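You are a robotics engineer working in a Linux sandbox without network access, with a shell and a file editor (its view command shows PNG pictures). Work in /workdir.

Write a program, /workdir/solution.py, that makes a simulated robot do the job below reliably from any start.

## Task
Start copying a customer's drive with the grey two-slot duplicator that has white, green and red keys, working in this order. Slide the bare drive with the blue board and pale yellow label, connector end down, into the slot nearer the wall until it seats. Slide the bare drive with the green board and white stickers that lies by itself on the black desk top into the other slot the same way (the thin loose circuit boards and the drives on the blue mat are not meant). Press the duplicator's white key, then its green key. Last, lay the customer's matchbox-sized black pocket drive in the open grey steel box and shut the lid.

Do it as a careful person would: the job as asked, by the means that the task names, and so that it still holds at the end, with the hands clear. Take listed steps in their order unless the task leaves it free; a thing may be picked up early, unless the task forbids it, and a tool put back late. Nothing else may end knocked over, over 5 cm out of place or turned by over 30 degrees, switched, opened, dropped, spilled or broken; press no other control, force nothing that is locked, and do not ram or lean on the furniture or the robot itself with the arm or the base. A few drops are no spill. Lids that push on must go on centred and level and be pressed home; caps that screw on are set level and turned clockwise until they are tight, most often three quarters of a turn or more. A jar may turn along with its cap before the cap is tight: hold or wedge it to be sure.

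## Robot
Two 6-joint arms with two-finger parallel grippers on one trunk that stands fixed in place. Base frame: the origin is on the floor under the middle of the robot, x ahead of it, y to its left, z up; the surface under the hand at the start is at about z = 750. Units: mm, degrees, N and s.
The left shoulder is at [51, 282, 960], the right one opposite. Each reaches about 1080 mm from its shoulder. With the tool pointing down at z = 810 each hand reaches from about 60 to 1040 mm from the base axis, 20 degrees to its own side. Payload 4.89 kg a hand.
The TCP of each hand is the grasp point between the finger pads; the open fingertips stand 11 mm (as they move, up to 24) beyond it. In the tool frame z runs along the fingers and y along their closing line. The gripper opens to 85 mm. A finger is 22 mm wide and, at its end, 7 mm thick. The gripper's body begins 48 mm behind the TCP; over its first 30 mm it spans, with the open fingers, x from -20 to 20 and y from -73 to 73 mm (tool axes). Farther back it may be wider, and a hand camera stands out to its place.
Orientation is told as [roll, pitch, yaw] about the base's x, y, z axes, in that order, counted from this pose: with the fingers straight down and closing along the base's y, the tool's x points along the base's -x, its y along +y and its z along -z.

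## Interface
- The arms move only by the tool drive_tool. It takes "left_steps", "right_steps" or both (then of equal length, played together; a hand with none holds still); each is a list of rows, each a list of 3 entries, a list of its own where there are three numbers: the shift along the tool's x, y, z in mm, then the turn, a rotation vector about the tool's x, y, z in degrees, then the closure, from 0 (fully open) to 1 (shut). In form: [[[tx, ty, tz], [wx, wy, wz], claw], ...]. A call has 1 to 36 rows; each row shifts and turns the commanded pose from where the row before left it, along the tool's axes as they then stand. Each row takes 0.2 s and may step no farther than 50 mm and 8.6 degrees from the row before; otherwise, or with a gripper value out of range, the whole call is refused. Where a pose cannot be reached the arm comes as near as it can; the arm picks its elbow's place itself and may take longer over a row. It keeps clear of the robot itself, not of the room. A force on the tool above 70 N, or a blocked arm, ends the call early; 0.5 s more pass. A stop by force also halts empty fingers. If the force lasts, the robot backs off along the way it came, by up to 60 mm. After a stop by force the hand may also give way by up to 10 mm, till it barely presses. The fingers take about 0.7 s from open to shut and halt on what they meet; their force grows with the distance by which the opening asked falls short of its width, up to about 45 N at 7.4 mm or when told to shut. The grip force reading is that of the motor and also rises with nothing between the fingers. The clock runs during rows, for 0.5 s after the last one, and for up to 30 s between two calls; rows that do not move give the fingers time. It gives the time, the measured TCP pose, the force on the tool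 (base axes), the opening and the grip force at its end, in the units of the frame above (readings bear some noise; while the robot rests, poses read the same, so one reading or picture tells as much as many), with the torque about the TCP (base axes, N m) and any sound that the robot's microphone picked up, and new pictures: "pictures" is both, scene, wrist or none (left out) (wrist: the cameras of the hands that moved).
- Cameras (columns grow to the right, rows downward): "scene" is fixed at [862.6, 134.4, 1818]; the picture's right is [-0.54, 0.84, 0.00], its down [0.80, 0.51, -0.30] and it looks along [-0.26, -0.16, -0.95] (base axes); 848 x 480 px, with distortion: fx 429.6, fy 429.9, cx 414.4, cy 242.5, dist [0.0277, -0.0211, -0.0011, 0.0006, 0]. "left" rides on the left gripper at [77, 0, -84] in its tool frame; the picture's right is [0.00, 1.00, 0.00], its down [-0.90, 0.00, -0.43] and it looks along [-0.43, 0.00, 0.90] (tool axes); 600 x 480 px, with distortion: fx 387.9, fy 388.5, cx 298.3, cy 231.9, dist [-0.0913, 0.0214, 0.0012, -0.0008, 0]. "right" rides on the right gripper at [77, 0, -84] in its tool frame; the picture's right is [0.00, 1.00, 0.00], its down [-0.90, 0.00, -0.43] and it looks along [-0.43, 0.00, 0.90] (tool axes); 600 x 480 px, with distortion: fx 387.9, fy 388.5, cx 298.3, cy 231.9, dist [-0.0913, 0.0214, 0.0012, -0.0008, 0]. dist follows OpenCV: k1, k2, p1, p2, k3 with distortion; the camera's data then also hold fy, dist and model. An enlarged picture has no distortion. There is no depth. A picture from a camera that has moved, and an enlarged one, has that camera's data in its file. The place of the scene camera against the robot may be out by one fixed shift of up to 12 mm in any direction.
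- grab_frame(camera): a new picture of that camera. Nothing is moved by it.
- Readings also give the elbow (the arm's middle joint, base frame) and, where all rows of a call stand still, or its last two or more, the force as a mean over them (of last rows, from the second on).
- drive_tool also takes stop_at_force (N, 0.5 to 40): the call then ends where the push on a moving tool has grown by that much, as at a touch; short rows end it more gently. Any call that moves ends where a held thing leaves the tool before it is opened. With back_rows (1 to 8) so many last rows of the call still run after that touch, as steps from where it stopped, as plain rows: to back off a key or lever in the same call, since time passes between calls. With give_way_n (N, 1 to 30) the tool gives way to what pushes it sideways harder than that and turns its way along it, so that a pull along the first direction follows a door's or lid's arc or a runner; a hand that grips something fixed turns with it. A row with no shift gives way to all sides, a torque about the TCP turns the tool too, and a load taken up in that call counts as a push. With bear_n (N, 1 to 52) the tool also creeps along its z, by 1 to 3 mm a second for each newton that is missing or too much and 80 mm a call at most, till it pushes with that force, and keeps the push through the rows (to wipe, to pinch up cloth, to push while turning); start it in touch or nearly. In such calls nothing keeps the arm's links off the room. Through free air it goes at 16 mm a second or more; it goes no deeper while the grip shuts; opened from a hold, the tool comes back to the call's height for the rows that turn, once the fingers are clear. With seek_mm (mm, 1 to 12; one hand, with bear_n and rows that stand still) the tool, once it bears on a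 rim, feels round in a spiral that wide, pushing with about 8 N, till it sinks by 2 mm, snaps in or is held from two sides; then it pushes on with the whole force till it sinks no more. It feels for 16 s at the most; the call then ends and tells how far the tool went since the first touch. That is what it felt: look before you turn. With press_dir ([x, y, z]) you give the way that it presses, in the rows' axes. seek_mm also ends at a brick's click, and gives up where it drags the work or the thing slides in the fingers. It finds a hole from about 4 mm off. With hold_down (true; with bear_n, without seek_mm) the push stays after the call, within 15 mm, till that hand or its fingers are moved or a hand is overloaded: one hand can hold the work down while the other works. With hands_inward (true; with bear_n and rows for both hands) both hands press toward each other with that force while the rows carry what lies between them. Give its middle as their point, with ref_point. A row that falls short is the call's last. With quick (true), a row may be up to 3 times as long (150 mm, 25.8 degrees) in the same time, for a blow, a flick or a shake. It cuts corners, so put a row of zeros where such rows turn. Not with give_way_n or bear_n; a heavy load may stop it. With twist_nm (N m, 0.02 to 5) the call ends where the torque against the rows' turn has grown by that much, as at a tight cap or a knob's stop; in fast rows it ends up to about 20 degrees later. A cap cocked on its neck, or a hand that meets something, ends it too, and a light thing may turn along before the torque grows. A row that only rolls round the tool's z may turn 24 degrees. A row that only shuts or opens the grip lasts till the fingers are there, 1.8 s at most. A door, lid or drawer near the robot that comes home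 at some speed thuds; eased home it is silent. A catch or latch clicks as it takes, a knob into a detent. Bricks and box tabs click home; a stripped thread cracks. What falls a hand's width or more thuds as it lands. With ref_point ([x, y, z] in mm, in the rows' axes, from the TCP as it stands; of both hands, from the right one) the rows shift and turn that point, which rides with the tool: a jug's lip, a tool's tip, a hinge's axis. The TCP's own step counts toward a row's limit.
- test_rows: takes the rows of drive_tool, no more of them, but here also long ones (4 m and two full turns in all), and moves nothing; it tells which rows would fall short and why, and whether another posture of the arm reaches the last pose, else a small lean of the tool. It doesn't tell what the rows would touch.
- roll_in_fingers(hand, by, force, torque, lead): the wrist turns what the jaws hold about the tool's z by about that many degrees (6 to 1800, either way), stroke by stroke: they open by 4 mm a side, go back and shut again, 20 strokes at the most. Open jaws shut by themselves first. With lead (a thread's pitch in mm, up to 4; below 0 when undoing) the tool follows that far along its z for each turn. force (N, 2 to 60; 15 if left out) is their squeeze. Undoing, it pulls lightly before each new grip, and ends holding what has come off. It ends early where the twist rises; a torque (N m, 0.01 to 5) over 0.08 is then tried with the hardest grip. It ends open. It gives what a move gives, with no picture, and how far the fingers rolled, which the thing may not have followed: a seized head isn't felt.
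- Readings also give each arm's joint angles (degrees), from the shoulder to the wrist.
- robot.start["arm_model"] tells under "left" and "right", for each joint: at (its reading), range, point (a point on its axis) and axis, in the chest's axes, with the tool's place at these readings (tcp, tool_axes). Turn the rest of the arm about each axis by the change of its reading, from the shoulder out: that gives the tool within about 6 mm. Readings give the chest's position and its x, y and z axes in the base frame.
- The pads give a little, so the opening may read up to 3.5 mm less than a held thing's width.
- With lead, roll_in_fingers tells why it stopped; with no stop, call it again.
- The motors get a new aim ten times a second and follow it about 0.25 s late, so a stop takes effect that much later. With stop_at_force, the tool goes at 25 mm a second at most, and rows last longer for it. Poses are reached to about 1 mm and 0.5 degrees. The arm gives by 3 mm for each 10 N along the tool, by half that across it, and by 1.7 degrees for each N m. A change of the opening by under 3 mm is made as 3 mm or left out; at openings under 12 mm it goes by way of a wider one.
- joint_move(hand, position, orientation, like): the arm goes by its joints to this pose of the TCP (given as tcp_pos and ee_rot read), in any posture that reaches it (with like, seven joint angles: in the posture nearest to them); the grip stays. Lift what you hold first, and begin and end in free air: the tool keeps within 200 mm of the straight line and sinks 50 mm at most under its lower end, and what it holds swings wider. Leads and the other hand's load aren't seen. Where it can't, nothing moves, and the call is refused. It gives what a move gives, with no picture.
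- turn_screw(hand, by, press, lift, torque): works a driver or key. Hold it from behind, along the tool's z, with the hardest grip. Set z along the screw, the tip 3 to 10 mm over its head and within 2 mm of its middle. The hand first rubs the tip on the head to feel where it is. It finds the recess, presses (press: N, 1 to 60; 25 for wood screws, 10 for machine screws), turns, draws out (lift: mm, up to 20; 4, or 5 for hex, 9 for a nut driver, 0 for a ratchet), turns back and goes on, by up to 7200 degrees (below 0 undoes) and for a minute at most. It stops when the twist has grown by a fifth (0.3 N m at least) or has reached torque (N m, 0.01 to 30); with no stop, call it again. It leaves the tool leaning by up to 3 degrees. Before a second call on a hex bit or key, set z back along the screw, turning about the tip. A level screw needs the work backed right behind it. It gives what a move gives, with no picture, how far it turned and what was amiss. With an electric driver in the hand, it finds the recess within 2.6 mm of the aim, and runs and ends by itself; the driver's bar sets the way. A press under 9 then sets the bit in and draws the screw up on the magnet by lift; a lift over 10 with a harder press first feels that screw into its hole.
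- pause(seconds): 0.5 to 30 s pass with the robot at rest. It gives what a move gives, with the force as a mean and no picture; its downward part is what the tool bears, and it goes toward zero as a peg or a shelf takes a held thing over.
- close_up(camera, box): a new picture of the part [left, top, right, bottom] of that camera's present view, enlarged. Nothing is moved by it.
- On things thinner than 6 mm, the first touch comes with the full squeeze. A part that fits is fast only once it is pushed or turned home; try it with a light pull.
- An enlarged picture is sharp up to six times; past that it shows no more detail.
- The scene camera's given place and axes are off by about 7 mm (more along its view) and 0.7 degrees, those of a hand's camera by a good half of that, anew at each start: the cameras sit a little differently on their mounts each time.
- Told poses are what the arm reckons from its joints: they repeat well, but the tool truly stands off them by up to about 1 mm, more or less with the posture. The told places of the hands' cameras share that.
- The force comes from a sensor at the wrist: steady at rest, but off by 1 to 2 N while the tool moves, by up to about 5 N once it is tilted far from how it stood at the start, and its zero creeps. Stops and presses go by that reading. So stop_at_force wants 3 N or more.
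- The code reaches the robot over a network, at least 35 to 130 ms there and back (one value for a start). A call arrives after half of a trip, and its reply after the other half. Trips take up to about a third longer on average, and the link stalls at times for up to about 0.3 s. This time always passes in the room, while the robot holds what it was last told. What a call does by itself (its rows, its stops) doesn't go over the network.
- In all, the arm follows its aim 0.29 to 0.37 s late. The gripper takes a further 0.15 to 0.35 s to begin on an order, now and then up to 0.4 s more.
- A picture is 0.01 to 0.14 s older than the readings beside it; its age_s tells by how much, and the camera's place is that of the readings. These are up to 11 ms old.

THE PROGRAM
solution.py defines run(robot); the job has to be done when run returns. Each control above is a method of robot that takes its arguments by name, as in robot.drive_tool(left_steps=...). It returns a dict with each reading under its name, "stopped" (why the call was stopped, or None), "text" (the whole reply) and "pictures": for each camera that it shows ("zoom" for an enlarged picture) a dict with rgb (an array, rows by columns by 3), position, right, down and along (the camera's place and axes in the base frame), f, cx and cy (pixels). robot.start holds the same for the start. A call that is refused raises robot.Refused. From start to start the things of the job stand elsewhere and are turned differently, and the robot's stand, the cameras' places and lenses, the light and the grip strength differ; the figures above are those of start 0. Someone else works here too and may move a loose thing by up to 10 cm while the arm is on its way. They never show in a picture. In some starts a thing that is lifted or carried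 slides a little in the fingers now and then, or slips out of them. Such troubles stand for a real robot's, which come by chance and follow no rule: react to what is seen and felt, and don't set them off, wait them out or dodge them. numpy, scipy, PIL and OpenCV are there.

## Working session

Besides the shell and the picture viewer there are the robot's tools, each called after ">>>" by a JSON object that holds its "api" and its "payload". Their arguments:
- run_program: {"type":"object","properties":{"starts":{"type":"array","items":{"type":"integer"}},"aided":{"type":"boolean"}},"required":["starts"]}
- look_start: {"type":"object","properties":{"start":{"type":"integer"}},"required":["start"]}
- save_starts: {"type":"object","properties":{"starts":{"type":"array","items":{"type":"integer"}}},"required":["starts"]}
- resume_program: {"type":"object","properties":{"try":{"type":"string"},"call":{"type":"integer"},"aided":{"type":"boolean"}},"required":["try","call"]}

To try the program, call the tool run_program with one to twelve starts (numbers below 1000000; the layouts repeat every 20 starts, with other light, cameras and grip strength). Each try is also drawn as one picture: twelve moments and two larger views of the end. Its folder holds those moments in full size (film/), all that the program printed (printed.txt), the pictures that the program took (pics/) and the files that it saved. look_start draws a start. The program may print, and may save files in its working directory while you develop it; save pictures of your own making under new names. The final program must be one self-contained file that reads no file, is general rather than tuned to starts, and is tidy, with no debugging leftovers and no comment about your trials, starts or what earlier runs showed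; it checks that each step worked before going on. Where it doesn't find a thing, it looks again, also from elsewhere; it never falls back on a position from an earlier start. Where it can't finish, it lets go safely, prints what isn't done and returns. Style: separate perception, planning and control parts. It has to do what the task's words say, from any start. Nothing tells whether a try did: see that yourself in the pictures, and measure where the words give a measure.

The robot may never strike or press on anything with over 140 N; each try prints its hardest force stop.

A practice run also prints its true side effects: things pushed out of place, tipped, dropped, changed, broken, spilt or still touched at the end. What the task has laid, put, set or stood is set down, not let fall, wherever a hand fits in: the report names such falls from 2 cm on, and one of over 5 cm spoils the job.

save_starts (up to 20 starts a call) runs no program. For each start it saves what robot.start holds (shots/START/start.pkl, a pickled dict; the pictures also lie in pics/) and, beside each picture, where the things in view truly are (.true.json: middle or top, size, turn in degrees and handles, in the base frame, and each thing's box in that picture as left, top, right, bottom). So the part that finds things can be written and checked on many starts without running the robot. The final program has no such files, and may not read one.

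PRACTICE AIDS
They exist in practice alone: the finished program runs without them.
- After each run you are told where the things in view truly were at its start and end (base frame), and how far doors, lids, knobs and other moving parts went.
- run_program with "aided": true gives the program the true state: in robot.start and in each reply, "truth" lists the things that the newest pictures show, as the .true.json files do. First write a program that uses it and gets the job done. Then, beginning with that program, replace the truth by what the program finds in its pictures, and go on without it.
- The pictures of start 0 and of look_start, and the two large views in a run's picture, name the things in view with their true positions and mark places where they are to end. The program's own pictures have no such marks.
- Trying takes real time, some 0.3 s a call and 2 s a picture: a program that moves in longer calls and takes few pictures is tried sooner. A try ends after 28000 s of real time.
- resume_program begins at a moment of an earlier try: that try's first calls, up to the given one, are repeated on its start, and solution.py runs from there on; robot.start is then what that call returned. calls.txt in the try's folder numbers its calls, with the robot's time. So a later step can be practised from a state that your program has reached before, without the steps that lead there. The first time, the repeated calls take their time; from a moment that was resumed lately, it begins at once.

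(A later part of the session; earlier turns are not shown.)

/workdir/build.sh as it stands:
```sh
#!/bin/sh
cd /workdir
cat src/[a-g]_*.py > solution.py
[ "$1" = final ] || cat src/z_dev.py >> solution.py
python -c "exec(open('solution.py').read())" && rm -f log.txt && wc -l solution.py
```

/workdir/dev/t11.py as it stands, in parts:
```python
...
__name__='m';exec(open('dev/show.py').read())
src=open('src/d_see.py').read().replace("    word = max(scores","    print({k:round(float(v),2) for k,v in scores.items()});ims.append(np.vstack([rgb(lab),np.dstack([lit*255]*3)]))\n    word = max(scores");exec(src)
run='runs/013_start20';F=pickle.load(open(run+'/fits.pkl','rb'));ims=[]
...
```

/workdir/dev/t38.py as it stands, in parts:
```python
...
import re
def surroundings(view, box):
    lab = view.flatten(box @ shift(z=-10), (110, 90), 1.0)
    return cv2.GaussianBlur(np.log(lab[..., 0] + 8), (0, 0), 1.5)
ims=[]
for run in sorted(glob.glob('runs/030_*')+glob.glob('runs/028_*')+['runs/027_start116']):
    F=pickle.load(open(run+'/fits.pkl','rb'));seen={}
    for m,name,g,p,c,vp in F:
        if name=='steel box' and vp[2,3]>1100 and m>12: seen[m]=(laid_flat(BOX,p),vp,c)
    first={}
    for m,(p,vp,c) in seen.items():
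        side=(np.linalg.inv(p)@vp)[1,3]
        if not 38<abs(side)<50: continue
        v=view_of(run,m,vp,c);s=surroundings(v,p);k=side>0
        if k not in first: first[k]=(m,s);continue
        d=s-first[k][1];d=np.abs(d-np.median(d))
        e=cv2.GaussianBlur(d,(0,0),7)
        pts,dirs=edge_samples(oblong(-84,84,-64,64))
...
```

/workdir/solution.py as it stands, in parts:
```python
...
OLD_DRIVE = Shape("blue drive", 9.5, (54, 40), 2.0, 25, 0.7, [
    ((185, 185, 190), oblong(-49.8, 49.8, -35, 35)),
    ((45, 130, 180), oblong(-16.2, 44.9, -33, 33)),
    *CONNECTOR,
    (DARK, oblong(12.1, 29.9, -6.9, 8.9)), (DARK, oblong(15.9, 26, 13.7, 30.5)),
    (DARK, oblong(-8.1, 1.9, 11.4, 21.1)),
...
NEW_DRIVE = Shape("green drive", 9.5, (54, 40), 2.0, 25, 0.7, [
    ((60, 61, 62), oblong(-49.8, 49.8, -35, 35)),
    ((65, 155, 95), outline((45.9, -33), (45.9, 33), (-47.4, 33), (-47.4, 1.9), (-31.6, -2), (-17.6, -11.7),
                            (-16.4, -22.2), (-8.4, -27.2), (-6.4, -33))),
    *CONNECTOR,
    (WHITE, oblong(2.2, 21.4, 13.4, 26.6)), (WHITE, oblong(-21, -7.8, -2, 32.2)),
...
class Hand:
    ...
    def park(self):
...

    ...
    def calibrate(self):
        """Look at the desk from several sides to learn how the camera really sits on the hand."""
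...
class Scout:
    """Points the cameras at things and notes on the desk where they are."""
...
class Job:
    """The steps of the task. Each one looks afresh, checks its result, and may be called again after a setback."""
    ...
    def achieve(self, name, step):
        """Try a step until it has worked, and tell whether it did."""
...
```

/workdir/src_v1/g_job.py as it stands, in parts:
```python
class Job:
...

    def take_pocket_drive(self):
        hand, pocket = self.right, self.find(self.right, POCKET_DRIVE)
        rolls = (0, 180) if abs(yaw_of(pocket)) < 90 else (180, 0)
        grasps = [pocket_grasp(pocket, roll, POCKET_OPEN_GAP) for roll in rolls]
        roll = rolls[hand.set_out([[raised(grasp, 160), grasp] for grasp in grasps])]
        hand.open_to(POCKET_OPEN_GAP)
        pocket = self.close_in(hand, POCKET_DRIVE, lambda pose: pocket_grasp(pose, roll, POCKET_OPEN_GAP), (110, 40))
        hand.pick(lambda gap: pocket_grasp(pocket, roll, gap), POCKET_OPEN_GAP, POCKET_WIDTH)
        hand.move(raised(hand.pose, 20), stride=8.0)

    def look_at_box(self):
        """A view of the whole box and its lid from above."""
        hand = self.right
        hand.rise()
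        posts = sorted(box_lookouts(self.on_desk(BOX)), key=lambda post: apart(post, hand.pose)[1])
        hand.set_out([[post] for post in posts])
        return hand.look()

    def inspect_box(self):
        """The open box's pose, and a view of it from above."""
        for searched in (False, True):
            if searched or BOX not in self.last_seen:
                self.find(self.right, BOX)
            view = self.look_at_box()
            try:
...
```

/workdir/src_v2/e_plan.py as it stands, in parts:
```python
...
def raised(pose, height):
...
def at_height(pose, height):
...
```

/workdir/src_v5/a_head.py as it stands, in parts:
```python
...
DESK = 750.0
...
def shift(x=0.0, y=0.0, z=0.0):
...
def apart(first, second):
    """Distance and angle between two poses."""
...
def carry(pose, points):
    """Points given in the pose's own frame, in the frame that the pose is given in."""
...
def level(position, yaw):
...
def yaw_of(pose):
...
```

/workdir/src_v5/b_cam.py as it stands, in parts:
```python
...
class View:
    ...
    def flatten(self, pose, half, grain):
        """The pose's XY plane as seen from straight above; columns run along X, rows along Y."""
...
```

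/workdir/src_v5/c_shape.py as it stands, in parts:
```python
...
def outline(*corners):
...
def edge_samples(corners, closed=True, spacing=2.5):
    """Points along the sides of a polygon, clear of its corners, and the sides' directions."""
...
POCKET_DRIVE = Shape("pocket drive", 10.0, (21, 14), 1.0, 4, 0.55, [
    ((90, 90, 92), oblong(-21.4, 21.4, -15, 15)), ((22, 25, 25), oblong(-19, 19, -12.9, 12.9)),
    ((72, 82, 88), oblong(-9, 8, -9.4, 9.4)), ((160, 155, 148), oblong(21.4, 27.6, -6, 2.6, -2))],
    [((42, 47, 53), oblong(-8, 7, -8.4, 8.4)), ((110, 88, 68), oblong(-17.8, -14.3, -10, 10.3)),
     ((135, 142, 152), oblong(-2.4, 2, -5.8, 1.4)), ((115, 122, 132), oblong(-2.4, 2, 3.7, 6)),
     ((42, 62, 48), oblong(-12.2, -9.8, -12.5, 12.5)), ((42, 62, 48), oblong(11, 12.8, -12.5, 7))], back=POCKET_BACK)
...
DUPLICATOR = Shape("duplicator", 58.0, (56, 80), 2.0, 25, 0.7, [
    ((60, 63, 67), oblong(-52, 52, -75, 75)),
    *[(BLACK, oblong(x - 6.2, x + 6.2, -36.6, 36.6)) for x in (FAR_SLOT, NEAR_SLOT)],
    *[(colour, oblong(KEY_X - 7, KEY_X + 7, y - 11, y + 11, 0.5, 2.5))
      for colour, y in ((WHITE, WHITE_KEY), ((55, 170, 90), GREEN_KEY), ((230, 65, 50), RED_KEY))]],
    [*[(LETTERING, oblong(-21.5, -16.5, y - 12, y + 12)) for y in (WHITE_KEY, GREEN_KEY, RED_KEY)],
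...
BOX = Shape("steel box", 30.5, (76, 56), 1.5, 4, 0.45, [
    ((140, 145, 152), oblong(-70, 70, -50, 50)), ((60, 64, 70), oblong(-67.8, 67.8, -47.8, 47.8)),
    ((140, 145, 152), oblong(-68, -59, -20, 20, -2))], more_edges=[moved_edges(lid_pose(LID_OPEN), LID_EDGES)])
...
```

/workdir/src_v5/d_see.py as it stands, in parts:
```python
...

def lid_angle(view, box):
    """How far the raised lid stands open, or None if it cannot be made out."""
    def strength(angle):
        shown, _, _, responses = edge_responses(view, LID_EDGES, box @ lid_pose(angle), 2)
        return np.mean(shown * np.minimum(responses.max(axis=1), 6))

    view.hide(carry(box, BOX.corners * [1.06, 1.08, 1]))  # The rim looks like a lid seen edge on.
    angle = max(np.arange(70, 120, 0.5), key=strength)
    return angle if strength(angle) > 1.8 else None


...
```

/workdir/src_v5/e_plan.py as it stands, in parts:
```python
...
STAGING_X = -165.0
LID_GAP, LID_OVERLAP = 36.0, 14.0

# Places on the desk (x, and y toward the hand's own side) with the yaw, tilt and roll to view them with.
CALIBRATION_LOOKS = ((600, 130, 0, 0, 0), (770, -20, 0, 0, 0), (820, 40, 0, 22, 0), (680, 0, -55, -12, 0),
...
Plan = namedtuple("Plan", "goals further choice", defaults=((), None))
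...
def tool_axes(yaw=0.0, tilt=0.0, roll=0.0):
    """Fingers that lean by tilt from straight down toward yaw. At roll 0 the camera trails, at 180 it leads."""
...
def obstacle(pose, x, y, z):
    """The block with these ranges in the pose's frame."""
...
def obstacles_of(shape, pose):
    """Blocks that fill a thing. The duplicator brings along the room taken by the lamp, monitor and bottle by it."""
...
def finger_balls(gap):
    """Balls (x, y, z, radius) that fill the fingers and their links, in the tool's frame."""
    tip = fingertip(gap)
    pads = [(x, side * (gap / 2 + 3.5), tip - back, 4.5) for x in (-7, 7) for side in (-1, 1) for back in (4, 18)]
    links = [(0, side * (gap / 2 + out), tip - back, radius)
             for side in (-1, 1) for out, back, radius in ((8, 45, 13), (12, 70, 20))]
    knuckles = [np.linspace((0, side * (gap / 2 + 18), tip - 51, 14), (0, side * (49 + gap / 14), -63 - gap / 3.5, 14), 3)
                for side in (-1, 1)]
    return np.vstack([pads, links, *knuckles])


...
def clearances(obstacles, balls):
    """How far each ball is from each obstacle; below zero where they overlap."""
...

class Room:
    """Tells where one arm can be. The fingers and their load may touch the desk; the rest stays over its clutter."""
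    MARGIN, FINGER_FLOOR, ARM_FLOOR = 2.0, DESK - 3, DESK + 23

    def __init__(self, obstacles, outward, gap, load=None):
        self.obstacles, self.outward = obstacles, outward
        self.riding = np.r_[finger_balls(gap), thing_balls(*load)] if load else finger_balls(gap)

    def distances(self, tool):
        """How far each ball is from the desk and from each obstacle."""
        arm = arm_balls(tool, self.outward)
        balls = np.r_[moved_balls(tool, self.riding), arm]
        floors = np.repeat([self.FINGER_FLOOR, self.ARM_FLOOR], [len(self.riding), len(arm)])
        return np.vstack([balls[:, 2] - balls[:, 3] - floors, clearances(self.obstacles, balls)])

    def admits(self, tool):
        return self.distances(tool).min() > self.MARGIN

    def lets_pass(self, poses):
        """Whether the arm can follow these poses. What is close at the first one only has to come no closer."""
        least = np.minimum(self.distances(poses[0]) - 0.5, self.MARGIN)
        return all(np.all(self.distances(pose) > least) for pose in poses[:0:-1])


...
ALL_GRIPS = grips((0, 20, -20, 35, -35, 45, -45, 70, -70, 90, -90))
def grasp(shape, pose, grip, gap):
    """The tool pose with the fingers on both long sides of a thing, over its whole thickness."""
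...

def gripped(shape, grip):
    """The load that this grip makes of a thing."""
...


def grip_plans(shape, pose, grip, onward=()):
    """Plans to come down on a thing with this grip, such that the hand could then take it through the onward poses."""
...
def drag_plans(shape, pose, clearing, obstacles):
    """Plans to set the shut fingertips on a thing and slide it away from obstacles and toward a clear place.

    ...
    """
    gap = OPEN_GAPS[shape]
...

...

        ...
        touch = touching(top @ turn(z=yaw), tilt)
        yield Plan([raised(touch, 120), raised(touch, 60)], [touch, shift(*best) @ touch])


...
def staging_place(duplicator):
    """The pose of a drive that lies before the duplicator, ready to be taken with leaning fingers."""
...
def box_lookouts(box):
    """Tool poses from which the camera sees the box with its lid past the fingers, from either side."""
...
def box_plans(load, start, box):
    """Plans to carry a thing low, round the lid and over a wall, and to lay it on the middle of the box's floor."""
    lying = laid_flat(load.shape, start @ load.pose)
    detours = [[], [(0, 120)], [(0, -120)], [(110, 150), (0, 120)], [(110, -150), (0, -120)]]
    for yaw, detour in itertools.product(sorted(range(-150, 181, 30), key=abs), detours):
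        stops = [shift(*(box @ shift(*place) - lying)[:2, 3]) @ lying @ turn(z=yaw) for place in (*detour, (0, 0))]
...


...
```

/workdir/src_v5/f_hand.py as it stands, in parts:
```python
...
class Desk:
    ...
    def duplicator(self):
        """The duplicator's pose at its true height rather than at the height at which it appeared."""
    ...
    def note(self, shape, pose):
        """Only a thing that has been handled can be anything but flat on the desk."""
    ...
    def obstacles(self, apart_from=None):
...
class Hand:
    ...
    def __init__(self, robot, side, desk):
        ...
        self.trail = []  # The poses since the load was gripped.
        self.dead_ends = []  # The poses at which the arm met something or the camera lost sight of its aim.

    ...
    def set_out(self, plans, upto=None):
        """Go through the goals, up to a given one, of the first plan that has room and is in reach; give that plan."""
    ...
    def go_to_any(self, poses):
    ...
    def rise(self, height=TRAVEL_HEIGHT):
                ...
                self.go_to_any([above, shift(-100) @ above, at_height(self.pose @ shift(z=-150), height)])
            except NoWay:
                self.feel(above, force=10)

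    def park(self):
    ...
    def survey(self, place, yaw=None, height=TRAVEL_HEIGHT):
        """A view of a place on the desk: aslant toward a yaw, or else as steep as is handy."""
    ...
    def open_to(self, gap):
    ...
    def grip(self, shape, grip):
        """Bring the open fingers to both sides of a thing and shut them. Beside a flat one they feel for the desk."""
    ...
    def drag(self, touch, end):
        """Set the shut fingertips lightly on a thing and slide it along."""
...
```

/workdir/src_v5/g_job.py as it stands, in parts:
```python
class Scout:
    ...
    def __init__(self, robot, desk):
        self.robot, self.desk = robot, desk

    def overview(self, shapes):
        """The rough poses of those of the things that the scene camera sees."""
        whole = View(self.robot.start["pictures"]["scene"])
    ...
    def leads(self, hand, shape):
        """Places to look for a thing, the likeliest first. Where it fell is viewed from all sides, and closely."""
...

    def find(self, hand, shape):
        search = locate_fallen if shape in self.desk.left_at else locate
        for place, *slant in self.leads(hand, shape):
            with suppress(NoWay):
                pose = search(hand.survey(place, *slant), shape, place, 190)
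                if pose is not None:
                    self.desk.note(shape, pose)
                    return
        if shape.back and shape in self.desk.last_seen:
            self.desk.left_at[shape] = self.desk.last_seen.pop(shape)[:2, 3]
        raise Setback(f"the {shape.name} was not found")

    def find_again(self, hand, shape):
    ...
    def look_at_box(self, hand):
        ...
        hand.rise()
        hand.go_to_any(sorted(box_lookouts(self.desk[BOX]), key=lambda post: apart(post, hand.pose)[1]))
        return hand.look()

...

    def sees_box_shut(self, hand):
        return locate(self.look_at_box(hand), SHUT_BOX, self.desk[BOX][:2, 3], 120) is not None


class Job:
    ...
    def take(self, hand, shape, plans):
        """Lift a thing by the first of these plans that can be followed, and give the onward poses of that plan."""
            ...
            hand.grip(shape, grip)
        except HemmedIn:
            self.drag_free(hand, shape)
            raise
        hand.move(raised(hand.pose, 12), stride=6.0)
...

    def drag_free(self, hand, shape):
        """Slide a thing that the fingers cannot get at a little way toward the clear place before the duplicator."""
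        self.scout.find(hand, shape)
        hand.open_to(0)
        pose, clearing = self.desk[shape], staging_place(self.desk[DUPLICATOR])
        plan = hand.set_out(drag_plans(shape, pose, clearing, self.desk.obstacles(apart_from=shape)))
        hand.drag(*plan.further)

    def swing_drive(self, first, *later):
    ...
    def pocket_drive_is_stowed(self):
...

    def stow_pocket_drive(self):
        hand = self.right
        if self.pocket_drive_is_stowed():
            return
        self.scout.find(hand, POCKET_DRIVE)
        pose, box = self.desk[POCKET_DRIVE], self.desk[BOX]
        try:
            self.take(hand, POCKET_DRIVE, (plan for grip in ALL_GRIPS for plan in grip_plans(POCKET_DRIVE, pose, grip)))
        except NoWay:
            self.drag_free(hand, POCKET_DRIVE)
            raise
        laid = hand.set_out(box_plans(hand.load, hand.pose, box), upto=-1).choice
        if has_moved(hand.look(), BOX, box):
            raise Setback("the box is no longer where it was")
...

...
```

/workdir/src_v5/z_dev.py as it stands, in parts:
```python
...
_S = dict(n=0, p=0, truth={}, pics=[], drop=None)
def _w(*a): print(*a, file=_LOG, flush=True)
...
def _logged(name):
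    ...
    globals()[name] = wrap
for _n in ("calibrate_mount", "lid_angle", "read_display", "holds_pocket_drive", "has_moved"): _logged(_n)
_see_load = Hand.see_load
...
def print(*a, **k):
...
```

View /workdir/pics/a.png

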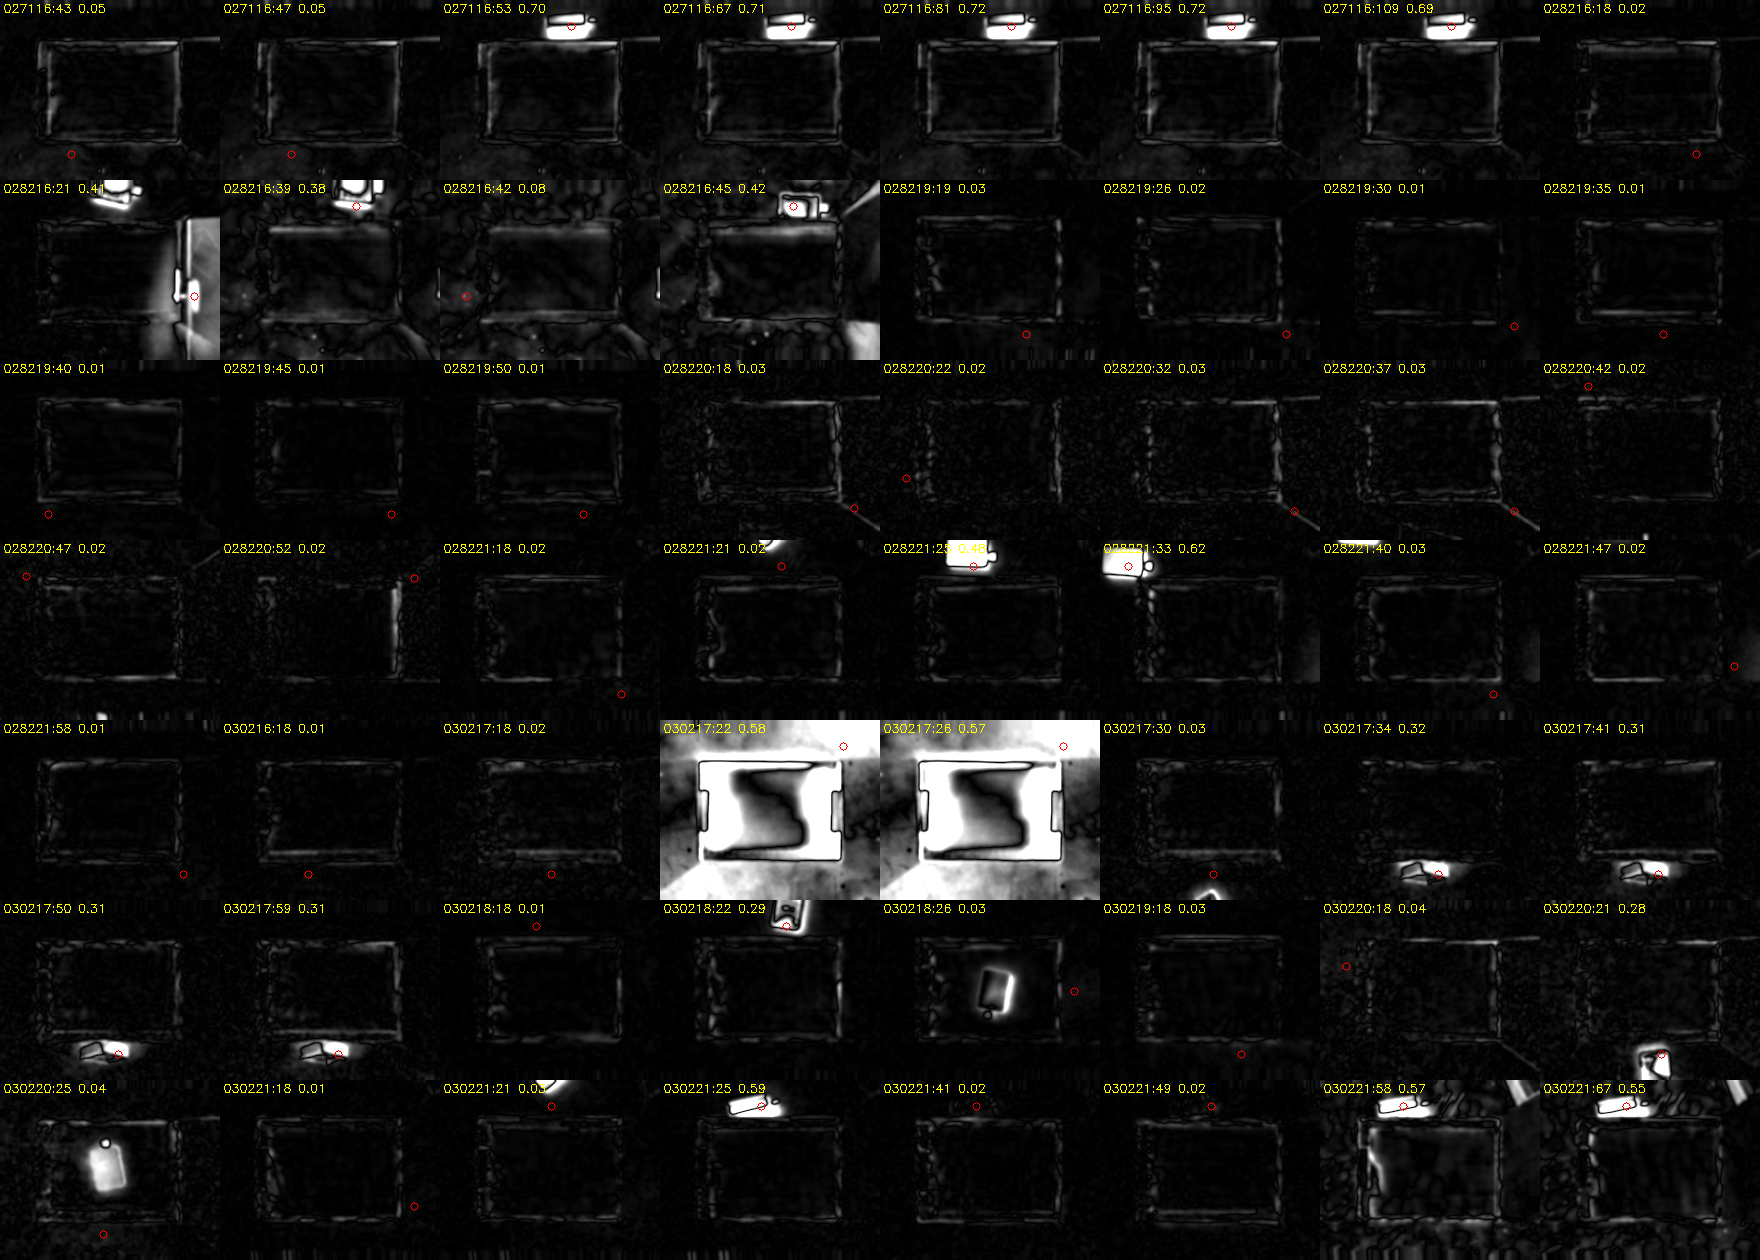

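```bash
cd /workdir; python - <<'E'
def sub(f,a,b):
    s=open(f).read(); assert s.count(a)==1,(f,a,s.count(a)); open(f,'w').write(s.replace(a,b))
sub('src/d_see.py','''def lid_angle(view, box):''','''def surroundings(view, box):
    """The brightness of the box and the desk round it, as a logarithm and in cells of 1 mm."""
    return cv2.GaussianBlur(np.log(view.flatten(box @ shift(z=-10), (110, 90), 1.0)[..., 0] + 8), (0, 0), 1.5)


def newly_beside(box, before, after):
    """A pose along the box's wall where something has turned up between two like views of its surroundings, or None."""
    change = cv2.GaussianBlur(np.minimum(np.abs(after - before - np.median(after - before)), 0.2), (0, 0), 8)
    points, directions = edge_samples(outline((66, 65), (-85, 65), (-85, -65), (66, -65)), closed=False)
    amounts = change[tuple(np.int32(points[:, 1::-1] + np.array(change.shape) / 2).T)]
    best = np.argmax(amounts)
    beside = box @ level(points[best], 90 * directions[best, 1])
    return at_height(beside, DESK + 7) if amounts[best] > 0.08 else None


def lid_angle(view, box):''')
sub('src/e_plan.py','''    knuckles = [np.linspace((0, side * (gap / 2 + 18), tip - 51, 14), (0, side * (49 + gap / 14), -63 - gap / 3.5, 14), 3)
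                for side in (-1, 1)]
    return np.vstack([pads, links, *knuckles])''','''    knuckles = np.linspace((0, gap / 2 + 18, tip - 51, 14), (0, 49 + gap / 14, -63 - gap / 3.5, 14), 3)
    return np.vstack([pads, links, knuckles, knuckles * [1, -1, 1, 1]])''')
sub('src/e_plan.py','''class Room:''','''def is_hidden(obstacles, point, view):
    """Whether the camera's line of sight to a point leads through an obstacle."""
    return clearances(obstacles, np.c_[np.linspace(point, view.pose[:3, 3], 100), np.zeros(100)]).min(initial=0) < 0


class Room:''')
sub('src/e_plan.py','''        yield Plan([raised(touch, 120), raised(touch, 60)], [touch, shift(*best) @ touch])''',
'''        end = shift(*best) @ touch
        yield Plan([raised(touch, 120), raised(touch, 60), raised(touch, 25), raised(end, 25)], [touch, end])''')
sub('src/e_plan.py','''def gripped(shape, grip):''','''def handiest_grips(shape, pose):
    """All grips on a thing at this pose, those with the least lean and the least turn of the wrist first."""
    return sorted(ALL_GRIPS, key=lambda grip: (abs(grip.tilt), apart(grasp(shape, pose, grip, 0), tool_axes())[1]))


def gripped(shape, grip):''')
sub('src/e_plan.py','''    detours = [[], [(0, 120)], [(0, -120)], [(110, 150), (0, 120)], [(110, -150), (0, -120)]]
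''','''    detours = [[], *([(x, side * y) for x, y in places] for places in LID_DETOURS for side in (1, -1))]
''')
sub('src/e_plan.py','''LID_GAP, LID_OVERLAP = 36.0, 14.0
''','''LID_GAP, LID_OVERLAP = 36.0, 14.0
LID_DETOURS = ([(0, 120)], [(110, 150), (0, 120)], [(130, 175), (0, 140)])
''')
sub('src/f_hand.py','''        self.dead_ends = []  # The poses at which the arm met something or the camera lost sight of its aim.''',
'''        self.dead_ends = []  # The poses at which the arm met something, or from which it could not go on.''')
sub('src/g_job.py','''        self.robot, self.desk = robot, desk

    def overview''','''        self.robot, self.desk = robot, desk
        self.first_surroundings = None  # Those of the box.

    def overview''')
sub('src/g_job.py','''    def find(self, hand, shape):
        search = locate_fallen if shape in self.desk.left_at else locate
        for place, *slant in self.leads(hand, shape):
            with suppress(NoWay):
                pose = search(hand.survey(place, *slant), shape, place, 190)
                if pose is not None:
                    self.desk.note(shape, pose)
                    return
''','''    def find(self, hand, shape):
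        """Search for a thing, and note and give its pose."""
        handled = shape in self.desk.left_at
        covers = obstacles_of(BOX, self.desk[BOX]) if handled and BOX in self.desk.last_seen else []
        for place, *slant in self.leads(hand, shape):
            with suppress(NoWay):
                view = hand.survey(place, *slant)
                pose = (locate_fallen if handled else locate)(view, shape, place, 190)
                if pose is not None and not is_hidden(covers, carry(pose, shape.corners).mean(axis=0), view):
                    self.desk.note(shape, pose)
                    return self.desk[shape]
''')
sub('src/g_job.py','''        hand.go_to_any(sorted(box_lookouts(self.desk[BOX]), key=lambda post: apart(post, hand.pose)[1]))
''','''        hand.go_to_any(box_lookouts(self.desk[BOX]))
''')
sub('src/g_job.py','''    def sees_box_shut(self, hand):''','''    def fallen_by_box(self, view, shape):
        """The rough pose of a thing that has fallen against the box since that was first inspected, or None."""
        latest = surroundings(view, self.desk[BOX])
        if shape not in self.desk.left_at:
            self.first_surroundings = latest
            return None
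        pose = newly_beside(self.desk[BOX], self.first_surroundings, latest)
        return pose if pose is not None and np.linalg.norm(pose[:2, 3] - self.desk.left_at[shape]) < 120 else None

    def sees_box_shut(self, hand):''')
sub('src/g_job.py','''        except HemmedIn:
            self.drag_free(hand, shape)
            raise''','''        except HemmedIn:
            self.drag_free(hand, shape, self.scout.find(hand, shape))
            raise''')
sub('src/g_job.py','''    def drag_free(self, hand, shape):
        """Slide a thing that the fingers cannot get at a little way toward the clear place before the duplicator."""
        self.scout.find(hand, shape)
        hand.open_to(0)
        pose, clearing = self.desk[shape], staging_place(self.desk[DUPLICATOR])
        plan = hand.set_out(drag_plans(shape, pose, clearing, self.desk.obstacles(apart_from=shape)))
        hand.drag(*plan.further)
''','''    def drag_free(self, hand, shape, pose):
        """Slide a thing that the fingers cannot get at a little way toward the clear place before the duplicator."""
        hand.open_to(0)
        plans = drag_plans(shape, pose, staging_place(self.desk[DUPLICATOR]), self.desk.obstacles(apart_from=shape))
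        touch, end = hand.set_out(plans, upto=2).further
        self.desk.left_at[shape] = end[:2, 3]
        hand.drag(touch, end)
''')
sub('src/g_job.py','''        except NoWay:
            self.drag_free(hand, shape)
            raise''','''        except NoWay:
            self.drag_free(hand, shape, self.scout.find(hand, shape))
            raise''')
sub('src/g_job.py','''    def stow_pocket_drive(self):
        hand = self.right
        if self.pocket_drive_is_stowed():
            return
        self.scout.find(hand, POCKET_DRIVE)
        pose, box = self.desk[POCKET_DRIVE], self.desk[BOX]
        try:
            self.take(hand, POCKET_DRIVE, (plan for grip in ALL_GRIPS for plan in grip_plans(POCKET_DRIVE, pose, grip)))
        except NoWay:
            self.drag_free(hand, POCKET_DRIVE)
            raise
        laid = hand.set_out(box_plans(hand.load, hand.pose, box), upto=-1).choice
''','''    def take_pocket_drive(self):
        hand, shape = self.right, POCKET_DRIVE
        fallen = self.scout.fallen_by_box(hand.view(), shape)
        if fallen is not None:
            self.drag_free(hand, shape, fallen)
        pose = self.scout.find(hand, shape)
        plans = (plan for grip in handiest_grips(shape, pose) for plan in grip_plans(shape, pose, grip))
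        try:
            self.take(hand, shape, plans)
        except NoWay:
            self.drag_free(hand, shape, self.scout.find(hand, shape))
            raise

    def stow_pocket_drive(self):
        if self.pocket_drive_is_stowed():
            return
        self.take_pocket_drive()
        hand, box = self.right, self.desk[BOX]
        try:
            laid = hand.set_out(box_plans(hand.load, hand.pose, box), upto=-1).choice
        except NoWay:
            hand.dead_ends.append(hand.trail[0])
            raise
''')
sub('src/z_dev.py','''"holds_pocket_drive", "has_moved"): _logged(_n)''','''"holds_pocket_drive", "has_moved", "is_hidden"): _logged(_n)
_nb = newly_beside
def newly_beside(*a):
    r = _nb(*a); _w("     newly_beside", None if r is None else r[:3, 3], _S["truth"].get("small pocket drive")); return r''')
s=open('dev/t38.py').read()
s=s.replace("        e=cv2.GaussianBlur(d,(0,0),7)","        r=newly_beside(p,first[k][1],s);print(None if r is None else (r[:3,3],yaw_of(r)),end=' ');e=cv2.GaussianBlur(np.minimum(d,.2),(0,0),8)")
open('dev/t38.py','w').write(s)
E
./build.sh; awk 'length>120' src/[a-g]*.py; python dev/t38.py | cut -c1-150
```

```text
1795 solution.py
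None runs/027_start116 36 43 max 0.046 med 0.014 [335.3  60.5]
None runs/027_start116 36 47 max 0.050 med 0.015 [332.5  60.4]
(array([381.4, -75.3, 757. ]), np.float64(-6.833170636571378)) runs/027_start116 36 53 max 0.177 med 0.019 [382.1 -74.3]
(array([381.2, -75.3, 757. ]), np.float64(-6.91427104656523)) runs/027_start116 36 67 max 0.176 med 0.019 [382.  -74.4]
(array([381.5, -75.2, 757. ]), np.float64(-6.871518848261168)) runs/027_start116 36 81 max 0.177 med 0.018 [382.2 -74.3]
(array([381.4, -75.3, 757. ]), np.float64(-6.913722651797077)) runs/027_start116 36 95 max 0.177 med 0.019 [382.1 -74.4]
(array([381.4, -75.4, 757. ]), np.float64(-6.860405010670883)) runs/027_start116 36 109 max 0.175 med 0.018 [382.1 -74.4]
None runs/028_start216 14 18 max 0.018 med 0.009 [421.7  45.8]
(array([365.9, -76.1, 757. ]), np.float64(-6.582010551448553)) runs/028_start216 14 21 max 0.178 med 0.017 [445.1 -51.4]
(array([393.8, -27. , 757. ]), np.float64(-2.5492526195490095)) runs/028_start216 14 39 max 0.162 med 0.031 [391.9 -25.9]
None runs/028_start216 14 42 max 0.077 med 0.031 [285.9  69.3]
(array([391.2, -27. , 757. ]), np.float64(-2.525189122482082)) runs/028_start216 34 45 max 0.160 med 0.043 [455.   96.8]
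None runs/028_start219 14 19 max 0.031 med 0.011 [380.3 -85.4]
None runs/028_start219 14 26 max 0.020 med 0.008 [414.  -68.4]
None runs/028_start219 23 30 max 0.013 med 0.006 [403.  -74.1]
None runs/028_start219 23 35 max 0.011 med 0.007 [360.3 -94.9]
None runs/028_start219 23 40 max 0.013 med 0.008 [ 292.9 -128. ]
None runs/028_start219 23 45 max 0.008 med 0.005 [403.5 -74.1]
None runs/028_start219 23 50 max 0.012 med 0.007 [378.3 -86.4]
None runs/028_start220 14 18 max 0.025 med 0.014 [ 473.7 -187.1]
None runs/028_start220 14 22 max 0.019 med 0.011 [ 431.5 -184.2]
None runs/028_start220 14 32 max 0.026 med 0.014 [ 476.1 -187.4]
None runs/028_start220 14 37 max 0.031 med 0.014 [ 476.1 -187.4]
None runs/028_start220 27 42 max 0.024 med 0.012 [361.  -33.7]
None runs/028_start220 27 47 max 0.021 med 0.014 [360.6 -41.2]
None runs/028_start220 27 52 max 0.021 med 0.012 [ 378.8 -180.7]
None runs/028_start221 14 18 max 0.015 med 0.009 [392.1 -13.2]
None runs/028_start221 14 21 max 0.026 med 0.008 [ 427.8 -151.1]
(array([ 409. , -168.9,  757. ]), np.float64(40.49324074614273)) runs/028_start221 14 25 max 0.169 med 0.008 [ 407.  -169.2]
(array([ 359.1, -211.3,  757. ]), np.float64(40.443151640637765)) runs/028_start221 14 33 max 0.190 med 0.010 [ 359.2 -209.9]
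None runs/028_start221 14 40 max 0.027 med 0.009 [386.7 -18.3]
None runs/028_start221 14 47 max 0.025 med 0.011 [419.8 -25.9]
None runs/028_start221 52 58 max 0.014 med 0.008 [394.5 -11.8]
None runs/030_start216 14 18 max 0.014 med 0.007 [352.3  54.5]
None runs/030_start217 14 18 max 0.020 med 0.011 [433.8  20. ]
(array([384.8,  64.1, 757. ]), np.float64(138.24114536937898)) runs/030_start217 14 22 max 0.200 med 0.195 [382.   65.3]
(array([384.7,  64. , 757. ]), np.float64(138.27534686207645)) runs/030_start217 14 26 max 0.200 med 0.196 [383.7  63.6]
None runs/030_start217 14 30 max 0.035 med 0.009 [433.4  20.1]
(array([422.4,  31.4, 757. ]), np.float64(-41.720940558507635)) runs/030_start217 14 34 max 0.140 med 0.008 [422.3  30.1]
(array([424.4,  29.8, 757. ]), np.float64(-41.82252801544637)) runs/030_start217 14 41 max 0.134 med 0.009 [424.2  28.6]
(array([422.8,  31.5, 757. ]), np.float64(-41.76627880554805)) runs/030_start217 14 50 max 0.138 med 0.010 [422.7  30.3]
(array([423.3,  31.3, 757. ]), np.float64(-41.90803640910101)) runs/030_start217 14 59 max 0.133 med 0.010 [421.4  31.8]
None runs/030_start218 14 18 max 0.012 med 0.007 [445.7 -94.6]
(array([453.2, -63.8, 757. ]), np.float64(78.30929363184742)) runs/030_start218 14 22 max 0.144 med 0.009 [452.4 -63. ]
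None runs/030_start218 14 26 max 0.027 med 0.007 [401.3  11.8]
None runs/030_start219 14 18 max 0.028 med 0.009 [375.8 -87.9]
None runs/030_start220 14 18 max 0.038 med 0.017 [403.1 -13.8]
(array([ 485.5, -106.9,  757. ]), np.float64(-94.10415891965668)) runs/030_start220 14 21 max 0.142 med 0.016 [ 484.4 -107.5]
None runs/030_start220 14 25 max 0.038 med 0.016 [485.2 -97.1]
None runs/030_start221 14 18 max 0.015 med 0.008 [419.8 -25.8]
None runs/030_start221 14 21 max 0.032 med 0.008 [ 424.  -154.6]
(array([ 412.7, -165.7,  757. ]), np.float64(40.491503436655385)) runs/030_start221 14 25 max 0.168 med 0.008 [ 412.6 -164.4]
None runs/030_start221 33 41 max 0.023 med 0.008 [ 411.  -166.1]
None runs/030_start221 33 49 max 0.023 med 0.008 [ 418.7 -159.7]
(array([ 407.7, -170.6,  757. ]), np.float64(37.33776188055372)) runs/030_start221 14 58 max 0.168 med 0.037 [ 405.7 -170.8]
(array([ 408.3, -170.3,  757. ]), np.float64(37.35522488933544)) runs/030_start221 14 67 max 0.166 med 0.031 [ 408.3 -169.1]
```

```bash
cd /workdir; cat > dev/monkey2.py <<'E'

def _run(robot):
    rnd = random.Random(str(robot.start["left_tcp_pos"]) + str(robot.start["pictures"]["scene"]["position"]))
    ph = "stow_pocket_drive"
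    drops = [(POCKET_DRIVE, ph, rnd.choice([-5, -6]), 6), (POCKET_DRIVE, ph, rnd.choice([-4, -5]), 6), (POCKET_DRIVE, ph, -4, 6)]
    _S["drop"], _S["more"] = drops[0], drops[1:]
    job = Job(robot)
    def prep():
        job.right.park(); job.left.park()
        job.desk.last_seen.update(job.scout.overview([DUPLICATOR, OLD_DRIVE, NEW_DRIVE, POCKET_DRIVE, BOX])); job.right.calibrate()
    job.achieve("prep", prep)
    Scout.SWEEP = Scout.SWEEP[:1]
    job.ATTEMPTS = 1; lost = 0
    for i in range(8):
        if job.achieve("stow", job.stow_pocket_drive):
            print("stowed"); job.ATTEMPTS = 3; print("lid", job.achieve("lid", job.shut_lid)); break
        lost += "not found" in open("log.txt").read().split("PRINT")[-1]
        if lost: break
E
./build.sh; cat dev/monkey2.py >> solution.py
```

```text
1795 solution.py
```

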